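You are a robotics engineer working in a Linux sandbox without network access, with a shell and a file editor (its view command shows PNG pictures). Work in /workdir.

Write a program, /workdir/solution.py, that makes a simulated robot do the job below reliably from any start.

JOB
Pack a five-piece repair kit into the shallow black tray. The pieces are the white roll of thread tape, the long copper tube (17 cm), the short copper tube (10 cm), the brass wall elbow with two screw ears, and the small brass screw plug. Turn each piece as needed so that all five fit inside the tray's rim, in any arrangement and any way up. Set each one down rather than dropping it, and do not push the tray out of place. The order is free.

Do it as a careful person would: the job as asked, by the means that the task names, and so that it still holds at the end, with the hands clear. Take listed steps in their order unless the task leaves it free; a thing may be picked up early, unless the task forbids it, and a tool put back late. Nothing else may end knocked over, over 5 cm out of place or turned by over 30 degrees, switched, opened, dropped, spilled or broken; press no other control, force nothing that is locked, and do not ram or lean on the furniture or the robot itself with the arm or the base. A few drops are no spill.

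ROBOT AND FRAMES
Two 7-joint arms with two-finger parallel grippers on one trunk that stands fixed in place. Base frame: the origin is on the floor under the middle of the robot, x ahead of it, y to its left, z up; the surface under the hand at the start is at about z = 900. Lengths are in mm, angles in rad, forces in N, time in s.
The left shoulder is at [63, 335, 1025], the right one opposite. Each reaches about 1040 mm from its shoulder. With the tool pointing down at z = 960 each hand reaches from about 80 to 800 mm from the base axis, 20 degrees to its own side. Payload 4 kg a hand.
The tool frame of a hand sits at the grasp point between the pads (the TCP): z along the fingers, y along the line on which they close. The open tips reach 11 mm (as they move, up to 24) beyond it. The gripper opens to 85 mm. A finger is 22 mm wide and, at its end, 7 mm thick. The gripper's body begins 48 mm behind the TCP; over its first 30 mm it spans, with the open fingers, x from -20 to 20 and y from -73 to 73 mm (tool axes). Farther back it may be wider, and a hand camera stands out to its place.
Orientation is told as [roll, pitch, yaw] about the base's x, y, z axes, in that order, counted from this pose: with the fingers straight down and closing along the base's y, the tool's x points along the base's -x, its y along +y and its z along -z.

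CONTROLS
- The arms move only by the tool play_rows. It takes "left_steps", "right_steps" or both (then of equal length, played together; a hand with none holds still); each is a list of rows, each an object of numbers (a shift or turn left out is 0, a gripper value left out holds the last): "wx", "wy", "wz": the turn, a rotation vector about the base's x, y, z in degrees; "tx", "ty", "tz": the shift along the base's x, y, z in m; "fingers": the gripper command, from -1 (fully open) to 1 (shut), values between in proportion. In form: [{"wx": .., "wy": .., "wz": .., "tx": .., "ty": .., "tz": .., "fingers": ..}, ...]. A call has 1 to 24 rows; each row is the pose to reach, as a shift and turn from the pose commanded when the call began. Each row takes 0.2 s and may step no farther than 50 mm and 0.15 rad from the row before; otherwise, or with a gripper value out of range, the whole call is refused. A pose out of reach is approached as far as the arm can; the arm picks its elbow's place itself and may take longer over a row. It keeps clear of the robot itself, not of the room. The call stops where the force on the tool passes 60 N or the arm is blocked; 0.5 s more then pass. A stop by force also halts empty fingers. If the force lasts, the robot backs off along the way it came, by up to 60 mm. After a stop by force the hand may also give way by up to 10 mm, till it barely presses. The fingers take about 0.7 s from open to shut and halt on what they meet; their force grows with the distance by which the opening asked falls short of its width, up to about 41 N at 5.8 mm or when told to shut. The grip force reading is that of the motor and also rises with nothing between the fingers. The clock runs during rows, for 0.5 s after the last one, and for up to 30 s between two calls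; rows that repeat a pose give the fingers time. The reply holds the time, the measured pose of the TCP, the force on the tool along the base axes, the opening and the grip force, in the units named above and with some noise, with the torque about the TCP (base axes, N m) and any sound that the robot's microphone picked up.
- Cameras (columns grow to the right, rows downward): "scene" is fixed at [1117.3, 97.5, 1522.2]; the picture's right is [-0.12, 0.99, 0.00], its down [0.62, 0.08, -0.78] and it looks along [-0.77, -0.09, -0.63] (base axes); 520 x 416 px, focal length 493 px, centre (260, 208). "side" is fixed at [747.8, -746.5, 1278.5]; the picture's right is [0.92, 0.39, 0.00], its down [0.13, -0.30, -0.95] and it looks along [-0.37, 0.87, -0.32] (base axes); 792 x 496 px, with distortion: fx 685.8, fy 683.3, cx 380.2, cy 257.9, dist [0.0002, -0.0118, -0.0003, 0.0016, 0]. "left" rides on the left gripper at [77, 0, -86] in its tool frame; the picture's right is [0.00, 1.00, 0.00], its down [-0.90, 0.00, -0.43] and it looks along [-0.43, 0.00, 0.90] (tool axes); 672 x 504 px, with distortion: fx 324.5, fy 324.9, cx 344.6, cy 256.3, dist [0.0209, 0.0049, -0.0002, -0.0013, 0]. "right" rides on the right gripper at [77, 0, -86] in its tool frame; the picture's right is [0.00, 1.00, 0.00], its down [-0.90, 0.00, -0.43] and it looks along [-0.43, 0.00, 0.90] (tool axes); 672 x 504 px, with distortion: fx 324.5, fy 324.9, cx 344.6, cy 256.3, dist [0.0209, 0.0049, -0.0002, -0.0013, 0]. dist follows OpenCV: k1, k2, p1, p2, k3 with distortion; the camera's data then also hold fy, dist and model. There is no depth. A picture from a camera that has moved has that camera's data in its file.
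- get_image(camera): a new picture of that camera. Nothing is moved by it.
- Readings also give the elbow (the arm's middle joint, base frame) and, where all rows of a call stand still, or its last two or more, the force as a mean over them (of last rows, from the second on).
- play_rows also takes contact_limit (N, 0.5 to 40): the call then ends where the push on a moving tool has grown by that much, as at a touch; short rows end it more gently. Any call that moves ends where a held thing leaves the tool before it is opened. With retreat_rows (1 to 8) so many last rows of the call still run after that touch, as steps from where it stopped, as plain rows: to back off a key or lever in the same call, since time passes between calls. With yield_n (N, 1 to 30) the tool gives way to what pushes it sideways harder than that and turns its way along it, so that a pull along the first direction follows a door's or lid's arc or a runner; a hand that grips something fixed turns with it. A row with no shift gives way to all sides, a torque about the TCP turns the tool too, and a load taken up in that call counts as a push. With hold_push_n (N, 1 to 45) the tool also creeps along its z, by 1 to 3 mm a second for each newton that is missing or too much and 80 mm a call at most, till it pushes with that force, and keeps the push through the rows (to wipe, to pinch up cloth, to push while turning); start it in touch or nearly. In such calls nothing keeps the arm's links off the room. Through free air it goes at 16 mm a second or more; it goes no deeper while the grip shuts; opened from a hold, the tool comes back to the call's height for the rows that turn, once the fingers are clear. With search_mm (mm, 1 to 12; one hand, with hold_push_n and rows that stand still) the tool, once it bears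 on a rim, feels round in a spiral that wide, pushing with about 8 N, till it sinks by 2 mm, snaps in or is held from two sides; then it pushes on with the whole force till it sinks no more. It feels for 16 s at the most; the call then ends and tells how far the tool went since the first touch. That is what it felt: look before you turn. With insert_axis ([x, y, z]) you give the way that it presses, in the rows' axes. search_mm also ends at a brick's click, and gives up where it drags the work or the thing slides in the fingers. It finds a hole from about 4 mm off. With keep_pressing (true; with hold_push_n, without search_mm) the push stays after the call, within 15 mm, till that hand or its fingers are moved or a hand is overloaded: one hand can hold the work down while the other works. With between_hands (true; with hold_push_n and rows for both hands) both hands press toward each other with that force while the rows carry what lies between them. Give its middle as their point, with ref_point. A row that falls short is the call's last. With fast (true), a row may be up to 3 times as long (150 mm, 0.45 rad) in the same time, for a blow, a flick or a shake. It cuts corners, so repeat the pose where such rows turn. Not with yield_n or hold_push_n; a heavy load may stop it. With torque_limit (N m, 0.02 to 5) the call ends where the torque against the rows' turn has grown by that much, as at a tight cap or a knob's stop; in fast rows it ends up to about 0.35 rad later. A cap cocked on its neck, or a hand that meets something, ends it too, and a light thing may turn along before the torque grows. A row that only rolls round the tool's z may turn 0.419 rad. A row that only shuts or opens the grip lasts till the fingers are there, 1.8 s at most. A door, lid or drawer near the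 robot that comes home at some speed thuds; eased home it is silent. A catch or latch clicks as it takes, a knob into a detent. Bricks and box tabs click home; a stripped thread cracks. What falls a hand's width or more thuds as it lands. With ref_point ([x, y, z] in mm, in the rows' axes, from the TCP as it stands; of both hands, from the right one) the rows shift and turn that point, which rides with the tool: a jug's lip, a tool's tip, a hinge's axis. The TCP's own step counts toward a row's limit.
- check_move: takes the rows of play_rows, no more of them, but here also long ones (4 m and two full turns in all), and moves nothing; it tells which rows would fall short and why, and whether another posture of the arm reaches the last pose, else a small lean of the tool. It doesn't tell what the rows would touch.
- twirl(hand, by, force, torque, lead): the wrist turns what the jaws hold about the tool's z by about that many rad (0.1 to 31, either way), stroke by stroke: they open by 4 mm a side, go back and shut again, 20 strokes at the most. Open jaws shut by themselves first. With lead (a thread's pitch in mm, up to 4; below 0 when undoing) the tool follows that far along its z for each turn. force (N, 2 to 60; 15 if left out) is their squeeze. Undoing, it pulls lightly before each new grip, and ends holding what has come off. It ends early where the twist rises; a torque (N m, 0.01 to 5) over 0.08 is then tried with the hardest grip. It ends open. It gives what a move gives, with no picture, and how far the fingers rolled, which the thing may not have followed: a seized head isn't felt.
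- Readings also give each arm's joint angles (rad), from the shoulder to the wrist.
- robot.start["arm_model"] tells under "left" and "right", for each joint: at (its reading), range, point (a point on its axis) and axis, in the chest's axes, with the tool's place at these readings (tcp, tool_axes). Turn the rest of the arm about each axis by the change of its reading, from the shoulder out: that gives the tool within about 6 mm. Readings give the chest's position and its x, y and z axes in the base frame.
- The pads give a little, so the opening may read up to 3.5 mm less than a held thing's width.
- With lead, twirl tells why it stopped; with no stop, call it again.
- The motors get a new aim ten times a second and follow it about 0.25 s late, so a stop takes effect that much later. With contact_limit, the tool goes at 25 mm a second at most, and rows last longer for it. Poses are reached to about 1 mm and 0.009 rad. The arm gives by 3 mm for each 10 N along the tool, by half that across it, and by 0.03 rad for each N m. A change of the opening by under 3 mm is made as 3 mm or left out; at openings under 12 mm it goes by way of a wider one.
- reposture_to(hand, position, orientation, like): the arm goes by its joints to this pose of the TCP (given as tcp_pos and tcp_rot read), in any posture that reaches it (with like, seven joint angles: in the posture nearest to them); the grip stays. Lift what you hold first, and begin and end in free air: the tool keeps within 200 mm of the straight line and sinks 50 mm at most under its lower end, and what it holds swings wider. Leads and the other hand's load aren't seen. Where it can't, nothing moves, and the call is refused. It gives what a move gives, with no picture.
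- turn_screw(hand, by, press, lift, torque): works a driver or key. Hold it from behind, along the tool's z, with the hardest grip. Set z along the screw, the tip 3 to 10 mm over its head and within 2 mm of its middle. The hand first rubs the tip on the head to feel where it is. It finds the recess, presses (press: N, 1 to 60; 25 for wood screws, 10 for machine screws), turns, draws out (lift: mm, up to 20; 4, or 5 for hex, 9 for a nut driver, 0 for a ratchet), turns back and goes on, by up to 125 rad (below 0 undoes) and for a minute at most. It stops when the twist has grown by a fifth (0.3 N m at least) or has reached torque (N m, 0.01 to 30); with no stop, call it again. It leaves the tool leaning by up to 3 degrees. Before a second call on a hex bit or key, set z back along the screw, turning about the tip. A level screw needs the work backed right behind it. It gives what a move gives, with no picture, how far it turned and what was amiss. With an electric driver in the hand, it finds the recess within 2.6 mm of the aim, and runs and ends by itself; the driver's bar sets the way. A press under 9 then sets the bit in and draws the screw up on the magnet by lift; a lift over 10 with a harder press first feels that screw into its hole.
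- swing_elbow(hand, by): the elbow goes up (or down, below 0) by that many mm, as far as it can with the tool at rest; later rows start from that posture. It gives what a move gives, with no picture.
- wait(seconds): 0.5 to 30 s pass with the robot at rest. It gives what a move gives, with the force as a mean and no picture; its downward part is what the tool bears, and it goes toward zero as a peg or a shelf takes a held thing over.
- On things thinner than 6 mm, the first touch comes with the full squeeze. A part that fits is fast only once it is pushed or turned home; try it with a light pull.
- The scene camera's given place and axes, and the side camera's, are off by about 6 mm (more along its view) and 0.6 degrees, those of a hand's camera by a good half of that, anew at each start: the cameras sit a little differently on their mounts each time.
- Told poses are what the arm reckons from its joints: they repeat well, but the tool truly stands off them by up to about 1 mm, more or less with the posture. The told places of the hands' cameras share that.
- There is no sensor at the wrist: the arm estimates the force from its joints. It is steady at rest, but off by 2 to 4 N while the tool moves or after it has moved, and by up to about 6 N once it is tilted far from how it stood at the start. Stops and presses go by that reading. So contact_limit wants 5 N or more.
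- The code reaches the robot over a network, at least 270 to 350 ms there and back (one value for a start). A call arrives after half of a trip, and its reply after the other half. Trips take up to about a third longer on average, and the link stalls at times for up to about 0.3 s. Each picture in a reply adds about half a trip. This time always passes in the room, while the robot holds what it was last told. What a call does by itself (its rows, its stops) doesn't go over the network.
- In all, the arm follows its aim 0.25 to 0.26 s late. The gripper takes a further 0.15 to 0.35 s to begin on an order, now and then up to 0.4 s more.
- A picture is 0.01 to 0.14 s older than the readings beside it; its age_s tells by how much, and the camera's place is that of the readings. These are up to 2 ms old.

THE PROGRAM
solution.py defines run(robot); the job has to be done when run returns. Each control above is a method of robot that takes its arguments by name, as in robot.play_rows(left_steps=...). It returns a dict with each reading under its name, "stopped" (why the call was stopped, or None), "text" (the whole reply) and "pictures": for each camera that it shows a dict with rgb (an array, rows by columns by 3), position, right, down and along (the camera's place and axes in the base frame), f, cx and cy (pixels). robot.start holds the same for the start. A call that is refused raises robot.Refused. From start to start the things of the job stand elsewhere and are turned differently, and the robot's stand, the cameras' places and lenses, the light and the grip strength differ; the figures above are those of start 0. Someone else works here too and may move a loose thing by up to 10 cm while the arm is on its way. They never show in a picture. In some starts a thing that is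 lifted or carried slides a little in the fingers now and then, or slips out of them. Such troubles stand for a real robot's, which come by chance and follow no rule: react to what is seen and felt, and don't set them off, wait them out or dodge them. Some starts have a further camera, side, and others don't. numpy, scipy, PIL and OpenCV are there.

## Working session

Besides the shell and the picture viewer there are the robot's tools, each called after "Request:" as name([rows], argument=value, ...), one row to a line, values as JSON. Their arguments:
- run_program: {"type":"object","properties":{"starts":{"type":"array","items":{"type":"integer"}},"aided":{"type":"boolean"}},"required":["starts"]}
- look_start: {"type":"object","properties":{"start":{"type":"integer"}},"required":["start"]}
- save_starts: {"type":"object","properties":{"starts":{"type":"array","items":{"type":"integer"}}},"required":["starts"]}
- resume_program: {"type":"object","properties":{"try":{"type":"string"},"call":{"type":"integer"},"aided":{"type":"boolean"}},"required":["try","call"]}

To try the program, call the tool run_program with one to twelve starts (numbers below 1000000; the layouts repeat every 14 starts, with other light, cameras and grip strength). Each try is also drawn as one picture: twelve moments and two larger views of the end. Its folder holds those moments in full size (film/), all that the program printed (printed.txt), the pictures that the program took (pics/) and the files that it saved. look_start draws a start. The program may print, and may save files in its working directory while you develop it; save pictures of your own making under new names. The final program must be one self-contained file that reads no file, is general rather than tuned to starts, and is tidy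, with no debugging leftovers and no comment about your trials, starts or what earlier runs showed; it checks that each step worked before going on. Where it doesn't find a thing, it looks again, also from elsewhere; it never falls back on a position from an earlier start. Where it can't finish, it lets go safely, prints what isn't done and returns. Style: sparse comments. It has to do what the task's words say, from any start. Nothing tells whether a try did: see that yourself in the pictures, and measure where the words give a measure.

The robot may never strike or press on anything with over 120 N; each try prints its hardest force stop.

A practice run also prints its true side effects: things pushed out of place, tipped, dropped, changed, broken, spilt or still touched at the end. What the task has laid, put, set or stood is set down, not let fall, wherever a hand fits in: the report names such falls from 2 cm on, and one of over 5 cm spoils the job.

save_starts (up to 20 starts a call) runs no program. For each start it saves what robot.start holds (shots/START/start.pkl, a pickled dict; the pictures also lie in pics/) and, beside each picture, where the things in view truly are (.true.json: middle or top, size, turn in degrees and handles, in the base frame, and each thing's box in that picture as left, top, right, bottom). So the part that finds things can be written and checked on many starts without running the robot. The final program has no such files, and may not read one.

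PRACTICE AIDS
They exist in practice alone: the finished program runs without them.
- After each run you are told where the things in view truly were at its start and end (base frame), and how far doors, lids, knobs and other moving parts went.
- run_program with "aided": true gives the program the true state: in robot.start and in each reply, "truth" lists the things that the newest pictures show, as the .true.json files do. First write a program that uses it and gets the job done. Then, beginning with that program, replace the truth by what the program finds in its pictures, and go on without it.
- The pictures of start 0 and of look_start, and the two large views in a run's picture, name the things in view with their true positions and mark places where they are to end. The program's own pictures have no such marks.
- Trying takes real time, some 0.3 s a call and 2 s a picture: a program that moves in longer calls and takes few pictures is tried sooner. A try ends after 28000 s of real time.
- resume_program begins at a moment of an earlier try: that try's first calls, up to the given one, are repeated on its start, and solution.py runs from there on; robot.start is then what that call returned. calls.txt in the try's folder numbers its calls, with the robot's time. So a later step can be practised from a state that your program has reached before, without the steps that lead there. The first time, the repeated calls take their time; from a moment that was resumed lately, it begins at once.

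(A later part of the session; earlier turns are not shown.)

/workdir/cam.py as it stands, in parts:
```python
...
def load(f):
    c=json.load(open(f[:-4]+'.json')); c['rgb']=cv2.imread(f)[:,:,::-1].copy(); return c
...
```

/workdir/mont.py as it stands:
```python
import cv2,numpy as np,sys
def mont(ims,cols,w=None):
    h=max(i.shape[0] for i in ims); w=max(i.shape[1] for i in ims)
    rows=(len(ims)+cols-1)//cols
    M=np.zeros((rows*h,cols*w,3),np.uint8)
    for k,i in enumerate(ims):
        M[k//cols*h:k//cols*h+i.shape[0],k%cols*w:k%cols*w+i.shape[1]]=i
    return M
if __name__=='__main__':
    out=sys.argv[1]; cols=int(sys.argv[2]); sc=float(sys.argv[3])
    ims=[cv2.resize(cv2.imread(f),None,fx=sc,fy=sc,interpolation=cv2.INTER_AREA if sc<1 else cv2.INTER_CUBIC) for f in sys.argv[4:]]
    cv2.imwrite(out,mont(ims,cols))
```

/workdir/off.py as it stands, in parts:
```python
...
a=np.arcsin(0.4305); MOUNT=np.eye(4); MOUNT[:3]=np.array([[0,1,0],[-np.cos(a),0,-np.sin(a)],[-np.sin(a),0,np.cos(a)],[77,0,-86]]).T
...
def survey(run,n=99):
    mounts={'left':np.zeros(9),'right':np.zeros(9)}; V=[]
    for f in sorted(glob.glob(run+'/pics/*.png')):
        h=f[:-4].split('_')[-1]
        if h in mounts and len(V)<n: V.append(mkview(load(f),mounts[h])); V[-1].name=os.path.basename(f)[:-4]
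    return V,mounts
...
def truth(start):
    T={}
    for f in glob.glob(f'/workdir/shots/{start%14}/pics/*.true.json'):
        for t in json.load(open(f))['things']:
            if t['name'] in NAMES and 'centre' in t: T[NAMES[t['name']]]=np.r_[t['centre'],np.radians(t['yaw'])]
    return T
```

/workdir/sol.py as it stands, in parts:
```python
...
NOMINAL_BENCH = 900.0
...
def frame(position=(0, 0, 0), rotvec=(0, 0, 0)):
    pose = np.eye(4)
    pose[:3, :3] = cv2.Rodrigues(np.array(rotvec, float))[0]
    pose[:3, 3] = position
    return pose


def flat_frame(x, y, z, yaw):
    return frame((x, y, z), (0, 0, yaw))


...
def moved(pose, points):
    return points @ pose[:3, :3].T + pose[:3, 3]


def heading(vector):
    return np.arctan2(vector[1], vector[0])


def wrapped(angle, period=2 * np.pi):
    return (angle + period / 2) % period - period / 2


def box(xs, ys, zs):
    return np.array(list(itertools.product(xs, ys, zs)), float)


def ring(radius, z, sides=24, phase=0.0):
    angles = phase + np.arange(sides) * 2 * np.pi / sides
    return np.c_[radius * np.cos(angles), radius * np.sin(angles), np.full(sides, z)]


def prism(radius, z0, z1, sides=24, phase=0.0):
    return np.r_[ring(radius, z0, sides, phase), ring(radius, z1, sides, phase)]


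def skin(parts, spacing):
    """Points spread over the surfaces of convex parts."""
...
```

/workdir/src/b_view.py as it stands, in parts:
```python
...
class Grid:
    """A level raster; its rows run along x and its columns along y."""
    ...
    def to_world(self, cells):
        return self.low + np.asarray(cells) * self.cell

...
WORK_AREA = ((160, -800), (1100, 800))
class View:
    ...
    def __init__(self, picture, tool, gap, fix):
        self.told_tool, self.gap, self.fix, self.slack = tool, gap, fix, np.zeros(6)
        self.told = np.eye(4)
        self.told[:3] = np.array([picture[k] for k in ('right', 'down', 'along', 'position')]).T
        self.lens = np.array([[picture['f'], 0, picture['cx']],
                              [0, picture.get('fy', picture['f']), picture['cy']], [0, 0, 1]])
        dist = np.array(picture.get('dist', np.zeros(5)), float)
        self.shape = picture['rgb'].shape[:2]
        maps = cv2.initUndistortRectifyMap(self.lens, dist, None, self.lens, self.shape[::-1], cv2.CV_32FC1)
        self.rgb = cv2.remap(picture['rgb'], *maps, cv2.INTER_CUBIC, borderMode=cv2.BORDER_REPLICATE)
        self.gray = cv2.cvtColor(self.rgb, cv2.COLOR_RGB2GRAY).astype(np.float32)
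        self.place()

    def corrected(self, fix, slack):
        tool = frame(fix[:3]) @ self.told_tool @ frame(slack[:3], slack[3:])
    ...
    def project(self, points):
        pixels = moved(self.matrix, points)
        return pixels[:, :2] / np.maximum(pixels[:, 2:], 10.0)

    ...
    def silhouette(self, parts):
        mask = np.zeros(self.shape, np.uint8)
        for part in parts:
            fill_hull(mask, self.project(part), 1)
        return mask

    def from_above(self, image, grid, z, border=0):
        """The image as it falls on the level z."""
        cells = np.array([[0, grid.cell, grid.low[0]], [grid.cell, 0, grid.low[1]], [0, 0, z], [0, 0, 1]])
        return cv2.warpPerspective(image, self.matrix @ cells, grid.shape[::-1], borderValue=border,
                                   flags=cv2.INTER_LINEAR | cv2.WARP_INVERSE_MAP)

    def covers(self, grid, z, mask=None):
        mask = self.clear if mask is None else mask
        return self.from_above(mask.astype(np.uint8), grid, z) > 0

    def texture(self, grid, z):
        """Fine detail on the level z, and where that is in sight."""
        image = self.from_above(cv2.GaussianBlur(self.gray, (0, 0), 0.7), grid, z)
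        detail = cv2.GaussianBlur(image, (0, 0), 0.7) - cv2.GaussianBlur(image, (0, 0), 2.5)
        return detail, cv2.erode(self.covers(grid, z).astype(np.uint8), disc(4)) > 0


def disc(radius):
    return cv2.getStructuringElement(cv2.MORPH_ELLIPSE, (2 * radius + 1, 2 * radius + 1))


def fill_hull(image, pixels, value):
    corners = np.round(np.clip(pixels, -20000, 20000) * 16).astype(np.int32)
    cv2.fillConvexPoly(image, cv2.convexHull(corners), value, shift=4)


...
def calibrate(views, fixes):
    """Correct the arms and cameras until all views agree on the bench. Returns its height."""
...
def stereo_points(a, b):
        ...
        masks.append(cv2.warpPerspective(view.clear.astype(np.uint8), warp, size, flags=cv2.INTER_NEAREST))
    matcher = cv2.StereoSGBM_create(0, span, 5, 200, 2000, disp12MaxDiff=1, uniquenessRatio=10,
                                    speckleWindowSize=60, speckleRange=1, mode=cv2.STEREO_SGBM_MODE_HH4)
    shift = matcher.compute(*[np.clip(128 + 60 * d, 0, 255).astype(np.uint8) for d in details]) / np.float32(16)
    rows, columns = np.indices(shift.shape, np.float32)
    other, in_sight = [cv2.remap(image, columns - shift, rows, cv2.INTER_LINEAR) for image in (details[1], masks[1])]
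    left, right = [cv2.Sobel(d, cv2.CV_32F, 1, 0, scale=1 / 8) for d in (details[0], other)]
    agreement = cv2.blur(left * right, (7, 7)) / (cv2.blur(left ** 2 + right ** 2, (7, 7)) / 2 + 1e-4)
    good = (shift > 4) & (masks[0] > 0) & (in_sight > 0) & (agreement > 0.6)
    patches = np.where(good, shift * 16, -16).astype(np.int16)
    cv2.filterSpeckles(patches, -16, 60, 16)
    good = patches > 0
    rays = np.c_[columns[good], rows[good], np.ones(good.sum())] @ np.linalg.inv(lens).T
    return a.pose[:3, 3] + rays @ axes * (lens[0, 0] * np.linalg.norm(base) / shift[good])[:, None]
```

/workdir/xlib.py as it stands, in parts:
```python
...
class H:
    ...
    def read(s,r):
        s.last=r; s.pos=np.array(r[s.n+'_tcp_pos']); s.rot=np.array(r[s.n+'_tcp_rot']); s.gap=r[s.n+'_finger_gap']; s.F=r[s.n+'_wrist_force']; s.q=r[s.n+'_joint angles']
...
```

View /workdir/pics/m1.png

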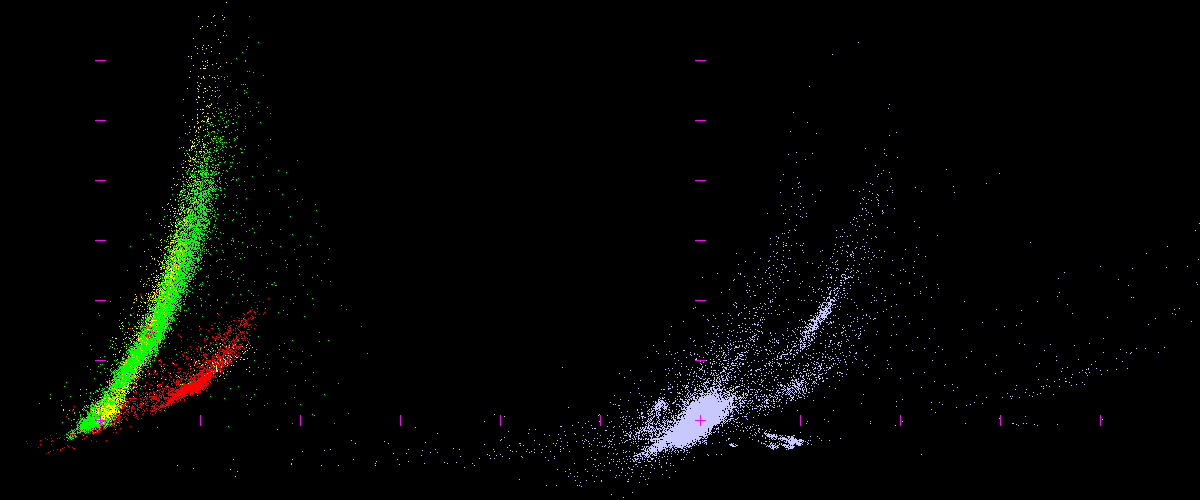

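```bash
cd /workdir; python3 - <<'E'
s=open('src/b_view.py').read()
s=s.replace('''        self.gray = cv2.cvtColor(self.rgb, cv2.COLOR_RGB2GRAY).astype(np.float32)
''','''        self.gray = cv2.cvtColor(self.rgb, cv2.COLOR_RGB2GRAY).astype(np.float32)
        self.soft = cv2.GaussianBlur(self.gray, (0, 0), 0.7)
        self.chroma = -np.diff(np.log(cv2.GaussianBlur(self.rgb.astype(np.float32), (0, 0), 0.7) + 10), axis=2)
''')
s=s.replace("self.from_above(cv2.GaussianBlur(self.gray, (0, 0), 0.7), grid, z)","self.from_above(self.soft, grid, z)")
s=s.replace('''    good = (shift > 4) & (masks[0] > 0) & (in_sight > 0) & (agreement > 0.6)
    patches = np.where(good, shift * 16, -16).astype(np.int16)
    cv2.filterSpeckles(patches, -16, 60, 16)
''','''    good = (shift > 4) & (masks[0] > 0) & (in_sight > 0) & (agreement > 0.6)
    finer = cv2.blur((left + right) * (other - details[0]), (7, 7)) / (cv2.blur((left + right) ** 2, (7, 7)) / 2 + 1e-4)
    shift += np.clip(finer, -0.5, 0.5)
    patches = np.where(good, shift * 16, -16).astype(np.int16)
    cv2.filterSpeckles(patches, -16, 120, 16)
''')
s=s.replace('''def disc(radius):''','''def colour_cast(views):
    """The bench's chroma (log R/G, log G/B) in these views of one camera."""
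    grid = Grid(*WORK_AREA, 8.0)
    return np.median(np.concatenate([view.from_above(view.chroma, grid, NOMINAL_BENCH)[view.covers(grid, NOMINAL_BENCH)]
                                     for view in views]), axis=0)


def disc(radius):''')
open('src/b_view.py','w').write(s)
E
cat > src/c_things.py <<'E'


# ---------------------------------------------------------------- the pieces and the tray

SLIDE = (0, 1, 5)
FREE = (0, 1, 2, 3, 4, 5)


def ramp(values, low, high):
    return np.clip((values - low) / (high - low), 0, 1)


def climb(score, pose, freedoms, step, size, axes=np.eye(3), rounds=2):
    """Raise score(pose) by the shifts (0-2) and turns (3-5) along axes that freedoms names."""
    def varied(x):
        change = np.zeros(6)
        change[list(freedoms)] = x
        new = frame(pose[:3, 3] + axes @ change[:3], axes @ change[3:] / size)
        new[:3, :3] = new[:3, :3] @ pose[:3, :3]
        return new

    best = np.zeros(len(freedoms))
    for k in range(rounds):
        simplex = np.r_[[best], best + np.eye(len(best)) * step * (-0.5) ** k]
        best = minimize(lambda x: -score(varied(x)), best, method='Nelder-Mead',
                        options=dict(initial_simplex=simplex, xatol=step / 25, fatol=np.inf)).x
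    return varied(best)


def template_peaks(image, grid, templates, count, apart):
    """The best (x, y, yaw) for templates, given as {yaw: kernel}."""
    responses = np.array([cv2.filter2D(image, -1, kernel, borderType=cv2.BORDER_CONSTANT)
                          for kernel in templates.values()])
    best, peaks = responses.max(axis=0), []
    while len(peaks) < count and best.max() > 0:
        row, column = np.unravel_index(best.argmax(), best.shape)
        peaks.append((*grid.to_world((row, column)), list(templates)[responses[:, row, column].argmax()]))
        cv2.circle(best, (int(column), int(row)), int(apart / grid.cell), 0, -1)
    return peaks


def bar_template(length, width, yaw, border, cell):
    """Responds with 1 to a rectangle that has an empty border."""
    half = int((np.hypot(length, width) / 2 + 1.5 * border) / cell)
    x, y = np.mgrid[-half:half + 1, -half:half + 1] * cell
    outside = np.maximum(np.abs(x * np.cos(yaw) + y * np.sin(yaw)) - length / 2,
                         np.abs(y * np.cos(yaw) - x * np.sin(yaw)) - width / 2)
    inner, outer = (outside < 0) & (outside > -2 * border), (outside >= 0) & (outside < border)
    return (inner / inner.sum() - outer / outer.sum()).astype(np.float32)


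def mosaic(views, images, grid, z):
    weights = [view.covers(grid, z) for view in views]
    total = sum(view.from_above(image, grid, z) * weight for view, image, weight in zip(views, images, weights))
    return (total / np.maximum(sum(weights), 1)).astype(np.float32)


class Piece:
    """A rigid piece made of convex parts. Its origin is its centre of mass."""

    def __init__(self, name, parts, centre=(0, 0, 0)):
        self.name = name
        self.parts = [part - centre for part in parts]
        self.points = skin(self.parts, 2.0)
        self.size = np.linalg.norm(self.points, axis=1).max()
        self.pose = None

    def height_of_origin(self, pose):
        return -(self.points @ pose[2, :3]).min()

    def laid(self, rest, x, y, yaw, support):
        return flat_frame(x, y, support + self.height_of_origin(rest), yaw) @ rest

    def draw(self, view, pose, corner, shape):
        mask = np.zeros(shape, np.uint8)
        for part in self.parts:
            fill_hull(mask, view.project(moved(pose, part)) - corner, 1)
        return mask

    def evidence(self, views, pose, others=()):
        return Evidence(self, views, pose, others)


class Evidence:
    """What some views show round a piece's likely pose; pixels of other pieces don't count."""

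    def __init__(self, piece, views, pose, others):
        self.piece, self.windows = piece, []
        ranked = []
        for view in views:
            pixels = view.project(moved(pose, piece.points[::7])).round().astype(int)
            inside = ((pixels >= 0) & (pixels < view.shape[::-1])).all(axis=1)
            share = view.clear[pixels[inside, 1], pixels[inside, 0]].sum() / len(pixels)
            scale = view.lens[0, 0] / np.linalg.norm(pose[:3, 3] - view.pose[:3, 3])
            if share > 0.25:
                ranked.append((share ** 3 * scale, share, scale, pixels, view))
        ranked = sorted(ranked, key=lambda entry: -entry[0])[:4]
        self.in_sight = max([entry[1] for entry in ranked], default=0.0)
        for _, _, scale, pixels, view in ranked:
            corner = np.maximum(pixels.min(axis=0) - int(30 * scale), 0)
            far = pixels.max(axis=0) + int(30 * scale)
            window = np.s_[corner[1]:far[1], corner[0]:far[0]]
            counts = view.clear[window].astype(np.uint8)
            match = piece.colour(view, window, pose).astype(np.float32)
            taken = view.silhouette([moved(other.pose, part) for other in others for part in other.parts])[window]
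            counts[(cv2.dilate(taken, disc(2)) > 0) & (match > 0.3)] = 0
            self.windows.append((view, corner, match * counts, counts.astype(np.float32), scale))

    def overlap(self, pose, border=None):
        """Intersection over union of outline and colour, within border mm of the outline."""
        common = union = 1e-6
        for view, corner, match, counts, scale in self.windows:
            mask = self.piece.draw(view, pose, corner, match.shape)
            near = None if border is None else cv2.dilate(mask, disc(int(border * scale)))
            both = masked_sum(match, mask)
            common += both
            union += masked_sum(counts, mask) + masked_sum(match, near) - both
        return common / union if union > 20 else 0.0

    def quality(self, pose):
        return self.overlap(pose, border=8)

    def fit(self, pose, freedoms=SLIDE, step=3.0, **options):
        def agreement(candidate):
            masks = [self.piece.draw(view, candidate, corner, match.shape) for view, corner, match, *_ in self.windows]
            return sum(masked_sum(gain, mask) for gain, mask in zip(gains, masks))

        gains = [2 * match - counts for _, _, match, counts, _ in self.windows]
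        return climb(agreement, pose, freedoms, step, self.piece.size, **options)


def masked_sum(image, mask):
    return float(image.sum()) if mask is None else cv2.mean(image, mask)[0] * cv2.countNonZero(mask)


class Tube(Piece):
    def __init__(self, name, length):
        super().__init__(name, [prism(8, -length / 2, length / 2, 16)[:, [2, 0, 1]]])
        self.length = length

    @staticmethod
    def colour(view, window=np.s_[:], pose=None):
        red, yellow = np.moveaxis(view.chroma[window], 2, 0)
        return ramp(red - 0.3 * np.abs(yellow - 0.04), 0.04, 0.10) * ramp(yellow + 0.1 * red, -0.03, 0.01) \
            * ramp(red - 0.5 * yellow, -0.03, 0.02) * ramp(red, 0.7, 0.55)

    def guesses(self, views, grid, bench):
        templates = {yaw: bar_template(self.length, 16, yaw, 8, grid.cell) for yaw in np.arange(36) * np.pi / 36}
        image = mosaic(views, [self.colour(view) for view in views], grid, bench + 10)
        return [[(np.eye(4), *peak)] for peak in template_peaks(image, grid, templates, 4, 20)]


class Brass(Piece):
    def __init__(self, name, parts, centre, width):
        super().__init__(name, parts, centre)
        self.width = width
        self.rests = resting_poses(np.concatenate(self.parts))

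    @staticmethod
    def colour(view, window=np.s_[:], pose=None):
        red, yellow = np.moveaxis(view.chroma[window], 2, 0)
        return ramp(yellow, 0.12, 0.28) * ramp(yellow - 1.7 * red, -0.02, 0.08)

    def guesses(self, views, grid, bench):
        templates = {0.0: bar_template(self.width, self.width, 0, self.width / 2, grid.cell)}
        image = mosaic(views, [self.colour(view) for view in views], grid, bench + 14)
        return [[(rest, x, y, yaw) for rest in self.rests for yaw in np.arange(24) * np.pi / 12]
                for x, y, _ in template_peaks(image, grid, templates, 4, 20)]


def resting_poses(points):
    """The turns that lay a body stably on a face of its hull; the first leaves it upright."""
    hull = ConvexHull(points)
    downs = [np.array([0.0, 0.0, -1.0])]
    for face in hull.equations[np.argsort(-hull.equations[:, 3])]:
        down = face[:3]
        below_centre = -face[3] * down
        stable = (hull.equations[:, :3] @ below_centre + hull.equations[:, 3]).max() < 0.01
        if stable and max(down @ known for known in downs) < np.cos(0.45):
            downs.append(down)
    return [frame(rotvec=Rotation.align_vectors([(0, 0, -1)], [down])[0].as_rotvec()) for down in downs]


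class Tape(Piece):
    """Seen by its white upper face."""

    def __init__(self, name):
        super().__init__(name, [prism(25, -7.5, 7.5, 32)])
        self.circles = ring(25, 7.5, 48), ring(11.5, 7.5), ring(18, 7.5)

    def draw(self, view, pose, corner, shape):
        mask = np.zeros(shape, np.uint8)
        for circle, value in zip(self.circles, (1, 0)):
            fill_hull(mask, view.project(moved(pose, circle)) - corner, value)
        return mask

    def colour(self, view, window, pose):
        levels = sample(view.soft * view.clear, view.project(moved(pose, self.circles[2])))
        white = max(np.percentile(levels, 70), 1.0)
        return ramp(np.abs(view.soft[window] / white - 1), 0.16, 0.06) \
            * ramp(np.abs(view.chroma[window]).max(axis=2), 0.16, 0.10)

    def guesses(self, views, grid, bench):
        radius = np.hypot(*np.mgrid[-16:17, -16:17]) * grid.cell
        zones = (radius > 14) & (radius < 23), radius < 9, (radius > 27) & (radius < 32)
        image = mosaic(views, [view.soft for view in views], grid, bench + 16)
        face, hole, around = [cv2.filter2D(image, -1, (zone / zone.sum()).astype(np.float32)) for zone in zones]
        darkest = cv2.erode(cv2.blur(image, (2, 2)), zones[0].astype(np.uint8))
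        response = np.minimum(face - hole, face - around) - 0.5 * (face - darkest) + 20
        return [[(np.eye(4), *peak)] for peak in template_peaks(response, grid, {0.0: np.ones((1, 1))}, 4, 20)]


def sample(image, pixels):
    return cv2.remap(image, pixels[None].astype(np.float32), None, cv2.INTER_LINEAR)[0]


def make_pieces():
    ears = np.r_[prism(7.6, 0, 3.5, 16) + (22, 0, 0), prism(7.6, 0, 3.5, 16) - (22, 0, 0)]
    boss = np.r_[ring(10, 1), ring(13.5, 25)]
    socket = prism(9.7, 0, 26, 16)[:, [0, 2, 1]] + (0, 0, 11.5)
    hexagon = prism(16, 25, 31.5, 6, np.pi / 2)
    elbow = Brass('elbow', [ears, boss, socket, hexagon], (0, 2.5, 14), 36)
    plug = Brass('plug', [prism(9.5, 0, 14), box((-6.5, 6.5), (-6.5, 6.5), (14, 26))], (0, 0, 11.4), 20)
    return [Tube('long tube', 170), Tube('short tube', 100), Tape('tape'), elbow, plug]


class Tray:
    """Its origin is the middle of its underside, with x along the long side."""
    HALF, WALL, FLOOR, RIM = np.array([100.0, 62.5]), 5.0, 4.0, 22.0

    def __init__(self):
        self.pose = None
        along = [np.arange(-half + 14, half - 13, 3.0) for half in self.HALF]
        self.edge = np.array([(u, s * self.HALF[1], self.RIM) for s in (-1, 1) for u in along[0]]
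                             + [(s * self.HALF[0], v, self.RIM) for s in (-1, 1) for v in along[1]])
        self.outward = np.c_[np.trunc(self.edge[:, :2] / self.HALF), np.zeros(len(self.edge))]

    def beyond_rim(self, points, pose=None):
        """How far points lie outside the rim's inner side."""
        local = moved(np.linalg.inv(self.pose if pose is None else pose), np.atleast_2d(points))
        corner = np.abs(local[:, :2]) - (self.HALF - self.WALL - 4)
        return np.linalg.norm(np.maximum(corner, 0), axis=1) + np.minimum(corner.max(axis=1), 0) - 4

    def contrasts(self, view, pose, blur):
        """Per rim point: how well its edges show, and whether it is in sight."""
        edge, outward = moved(pose, self.edge), self.outward @ pose[:3, :3].T
        offsets = np.array([blur, -blur, blur - self.WALL, -blur - self.WALL])
        pixels = view.project((edge + offsets[:, None, None] * outward).reshape(-1, 3))
        outside, rim, inner_rim, inside = sample(view.soft, pixels).reshape(4, -1) + 8
        in_sight = sample(view.clear.view(np.uint8), pixels).reshape(4, -1).all(axis=0)
        towards = view.pose[:3, 3] - edge
        outer_wall = (towards * outward).sum(axis=1) / towards[:, 2] * self.RIM
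        drop = np.tanh(3 * (outside - rim) / (outside + rim))
        lip = np.tanh(6 * (inner_rim - inside) / (inner_rim + inside)) * (blur < 2)
        return np.where(outer_wall < 0, drop + 0.5 * lip * (outer_wall < -2), -drop * (outer_wall > 3)), in_sight

    def fit(self, views, pose, reach=8.0):
        """The refined pose, the contrast of its edges and the share of them in sight."""
        shares = [self.contrasts(view, pose, 1.0)[1].mean() for view in views]
        views = [views[k] for k in np.argsort(shares)[::-1][:4]]
        for blur in (4.0, 2.0, 1.0):
            if blur <= reach / 2:
                pose = climb(lambda p: sum(np.dot(*self.contrasts(view, p, blur)) for view in views),
                             pose, SLIDE, blur, 100.0)
        values, in_sight = map(np.concatenate, zip(*[self.contrasts(view, pose, 1.2) for view in views]))
        return pose, values[in_sight].sum() / max(in_sight.sum(), 1), max(shares)

    def guesses(self, views, bench):
        grid = Grid(*WORK_AREA, 4.0)
        darkness = [ramp(view.soft / np.percentile(view.soft[view.clear], 80), 0.65, 0.35) for view in views]
        templates = {yaw: bar_template(*2 * self.HALF, yaw, 14, grid.cell) for yaw in np.arange(60) * np.pi / 60}
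        peaks = template_peaks(mosaic(views, darkness, grid, bench + 18), grid, templates, 4, 25)
        return [flat_frame(x, y, bench, yaw) for x, y, yaw in peaks]
E
cat > t4.py <<'E'
from off import *
import sys
def prep(run):
    V,m=survey(run); b=S.calibrate(V,list(m.values()))
    for h in m:
        W=[v for v in V if h in v.name]; c=S.colour_cast(W)
        for v in W: v.chroma-=c
    pickle.dump((V,m,b),open(run+'/V.pkl','wb'))
if len(sys.argv)>1:
    for run in sorted(glob.glob('runs/006*'))+['runs/004_start2']: prep(run)
P=S.make_pieces(); tray=S.Tray(); g=S.Grid(*S.WORK_AREA,2.0)
print([(p.name,len(p.points),len(getattr(p,'rests',[]))) for p in P]); print(np.array([r[2,:3] for r in P[3].rests]))
for run in sorted(glob.glob('runs/006*')):
    V,m,b=pickle.load(open(run+'/V.pkl','rb')); T=truth(int(run.split('start')[1])); print(run); t=time.time()
    r=[tray.fit(V,q) for q in tray.guesses(V,b)]; r.sort(key=lambda x:-x[1]); print(' tray',r[0][0][:2,3]-T['tray'][:2],round(np.degrees(S.wrapped(S.heading(r[0][0][:,0])-T['tray'][3],np.pi)),1),np.array([x[1] for x in r]),round(time.time()-t,1))
    done=[]
    for p in P:
        t=time.time(); res=[]
        for group in p.guesses(V,g,b):
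            poses=[p.laid(*q,b) for q in group]; ev=p.evidence(V,poses[0],done)
            poses.sort(key=lambda q:-ev.overlap(q)); fits=[ev.fit(q,rounds=1) for q in poses[:5]]; q=max(fits,key=ev.quality); res.append((ev.quality(q),q))
        res.sort(key=lambda x:-x[0]); p.pose=res[0][1]; done.append(p)
        print(' ',p.name,p.pose[:2,3]-T[p.name][:2],round(np.degrees(S.wrapped(S.heading(p.pose[:,0])-T[p.name][3],np.pi/2)),1),p.pose[2,2].round(2),np.array([x[0] for x in res]),round(time.time()-t,1))
E
python3 t4.py 1
```

```text
[('long tube', 4342, 0), ('short tube', 2699, 0), ('tape', 2997, 0), ('elbow', 3919, 12), ('plug', 1159, 12)]
[[ 0.    0.    1.  ]
 [-0.09  0.97  0.24]
 [-0.    0.   -1.  ]
 [-0.79 -0.52 -0.33]
 [ 0.79 -0.52 -0.33]
 [ 0.36 -0.63 -0.69]
 [-0.36 -0.63 -0.69]
 [ 0.87 -0.   -0.49]
 [-0.87  0.   -0.49]
 [ 0.   -1.    0.  ]
 [-0.6  -0.69  0.4 ]
 [ 0.6  -0.69  0.4 ]]
runs/006_start0
 tray [ 2.19 -2.14] -0.1 [0.53 0.09 0.04 0.04] 0.6
  long tube [-0.08  0.74] 0.1 1.0 [0.94 0.93 0.93 0.93] 0.6
  short tube [-0.56  0.19] 0.2 1.0 [0.86 0.08 0.07 0.07] 0.5
  tape [-0.12  0.07] 17.9 1.0 [0.92 0.42 0.39 0.  ] 0.1
  elbow [-1.05 -1.45] 0.1 1.0 [0.62 0.55 0.35 0.23] 0.9
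  plug [-2.   -2.11] 28.0 -1.0 [0.77 0.32 0.15 0.14] 0.5
runs/006_start13
 tray [3.34 0.19] 0.1 [0.49 0.17 0.12 0.04] 0.6
  long tube [-0.56 -0.22] -0.1 1.0 [0.91 0.91 0.9  0.78] 0.6
  short tube [-0.51  0.31] -0.0 1.0 [0.93 0.08 0.08 0.07] 0.5
  tape [0.22 0.08] -3.6 1.0 [0.93 0.48 0.44 0.  ] 0.1
  elbow [-1.36  2.41] 1.2 1.0 [0.56 0.47 0.29 0.25] 0.9
  plug [-0.02  0.66] 3.6 1.0 [0.76 0.41 0.11 0.1 ] 0.5
runs/006_start6
 tray [-0.91 -2.92] -0.1 [0.48 0.15 0.13 0.13] 0.6
  long tube [-0.43 -0.11] -0.5 1.0 [0.94 0.94 0.93 0.92] 0.6
  short tube [ 0.2  -0.27] -0.2 1.0 [0.94 0.1  0.1  0.07] 0.5
  tape [-0.02 -0.35] 20.2 1.0 [0.83 0.   0.   0.  ] 0.1
  elbow [-2.39  1.62] -0.6 1.0 [0.59 0.39 0.22 0.21] 0.7
  plug [-3.99 -1.79] 19.3 -1.0 [0.83 0.38 0.11 0.1 ] 0.4
runs/006_start7
 tray [-2.24 -2.15] 0.1 [0.58 0.16 0.09 0.06] 0.6
  long tube [-0.12  0.1 ] -0.4 1.0 [0.93 0.92 0.91 0.58] 0.6
  short tube [-0.38 -0.24] -0.1 1.0 [0.93 0.92 0.05 0.04] 0.5
  tape [-0.07  0.31] -22.3 1.0 [0.92 0.37 0.06 0.  ] 0.1
  elbow [-2.83  1.25] -1.3 1.0 [0.66 0.61 0.56 0.47] 1.0
  plug [-0.75  0.81] 1.0 1.0 [0.92 0.63 0.4  0.1 ] 0.4
```

```bash
cd /workdir; cat > t5.py <<'E'
from off import *
V,m,b=pickle.load(open('runs/004_start2/V.pkl','rb')); print(b,m); T=truth(2); N={v.name:v for v in V}
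P=S.make_pieces(); tray=S.Tray(); ims=[]
def show(p,v,pose,half=75,sc=2.6):
    c=v.project(pose[None,:3,3])[0].astype(int)-half; w=np.s_[c[1]:c[1]+2*half,c[0]:c[0]+2*half]
    out=[]
    for im in (v.rgb[w][:,:,::-1],cv2.cvtColor((p.colour(v,w,pose)*255).astype(np.uint8),cv2.COLOR_GRAY2BGR)):
        im=cv2.resize(im,None,fx=sc,fy=sc,interpolation=cv2.INTER_CUBIC)
        for part in p.parts: cv2.polylines(im,[cv2.convexHull(((v.project(S.moved(pose,part))-c+.5)*sc-.5).round().astype(np.int32))],True,(0,0,255))
        out.append(im)
    return out
e=P[3]; W=[N[k] for k in ['031_left','035_left','039_left','042_left']]
q=e.laid(np.eye(4),*T['elbow'][[0,1,3]],b); q=max([q,q@S.frame(rotvec=(0,0,np.pi))],key=e.evidence(W,q).quality); ev=e.evidence(W,q); q=ev.fit(q); print(q[:3,3],ev.quality(q))
A=[show(e,v,q) for v in W]; ims=[a[0] for a in A]+[a[1] for a in A]
A=mont(ims,4)
W=[N['065_right'],N['069_right']]; q=S.flat_frame(*T['tray'][:2],b,T['tray'][3]); q2=tray.fit(W,q); print(q2[0][:3,3],q[:3,3],q2[1:]); B=[]
for v in W:
    im=(255*(v.rgb[:,:,::-1]/255.)**.5).astype(np.uint8); sc=1.7; im=cv2.resize(im,None,fx=sc,fy=sc,interpolation=cv2.INTER_CUBIC)
    for pts,col in ((tray.edge,(0,0,255)),(tray.edge-5*tray.outward,(0,255,255)),(tray.edge-(0,0,22),(0,255,0)),(tray.edge-5*tray.outward-(0,0,18),(255,0,0))):
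        for x in (v.project(S.moved(q,pts[::2]))+.5)*sc-.5: cv2.circle(im,tuple(x.round().astype(int)),1,col)
    B.append(im[130:680,250:1030])
cv2.imwrite('pics/m1.png',np.vstack([A,mont(B,2)]))
E
python3 t5.py
```

```text
900.1210323476416 {'left': array([-0.48,  0.07,  0.28, -3.  , -3.31,  1.93,  0.  , -0.  ,  0.  ]), 'right': array([ 0.48, -0.07, -0.29,  1.46, -0.15,  4.85,  0.  , -0.  ,  0.  ])}
[497.36 189.75 914.12] 0.7415935203740791
[439.51   5.35 900.12] [437.     7.   900.12] (np.float64(0.9774321612189798), np.float64(1.0))
```

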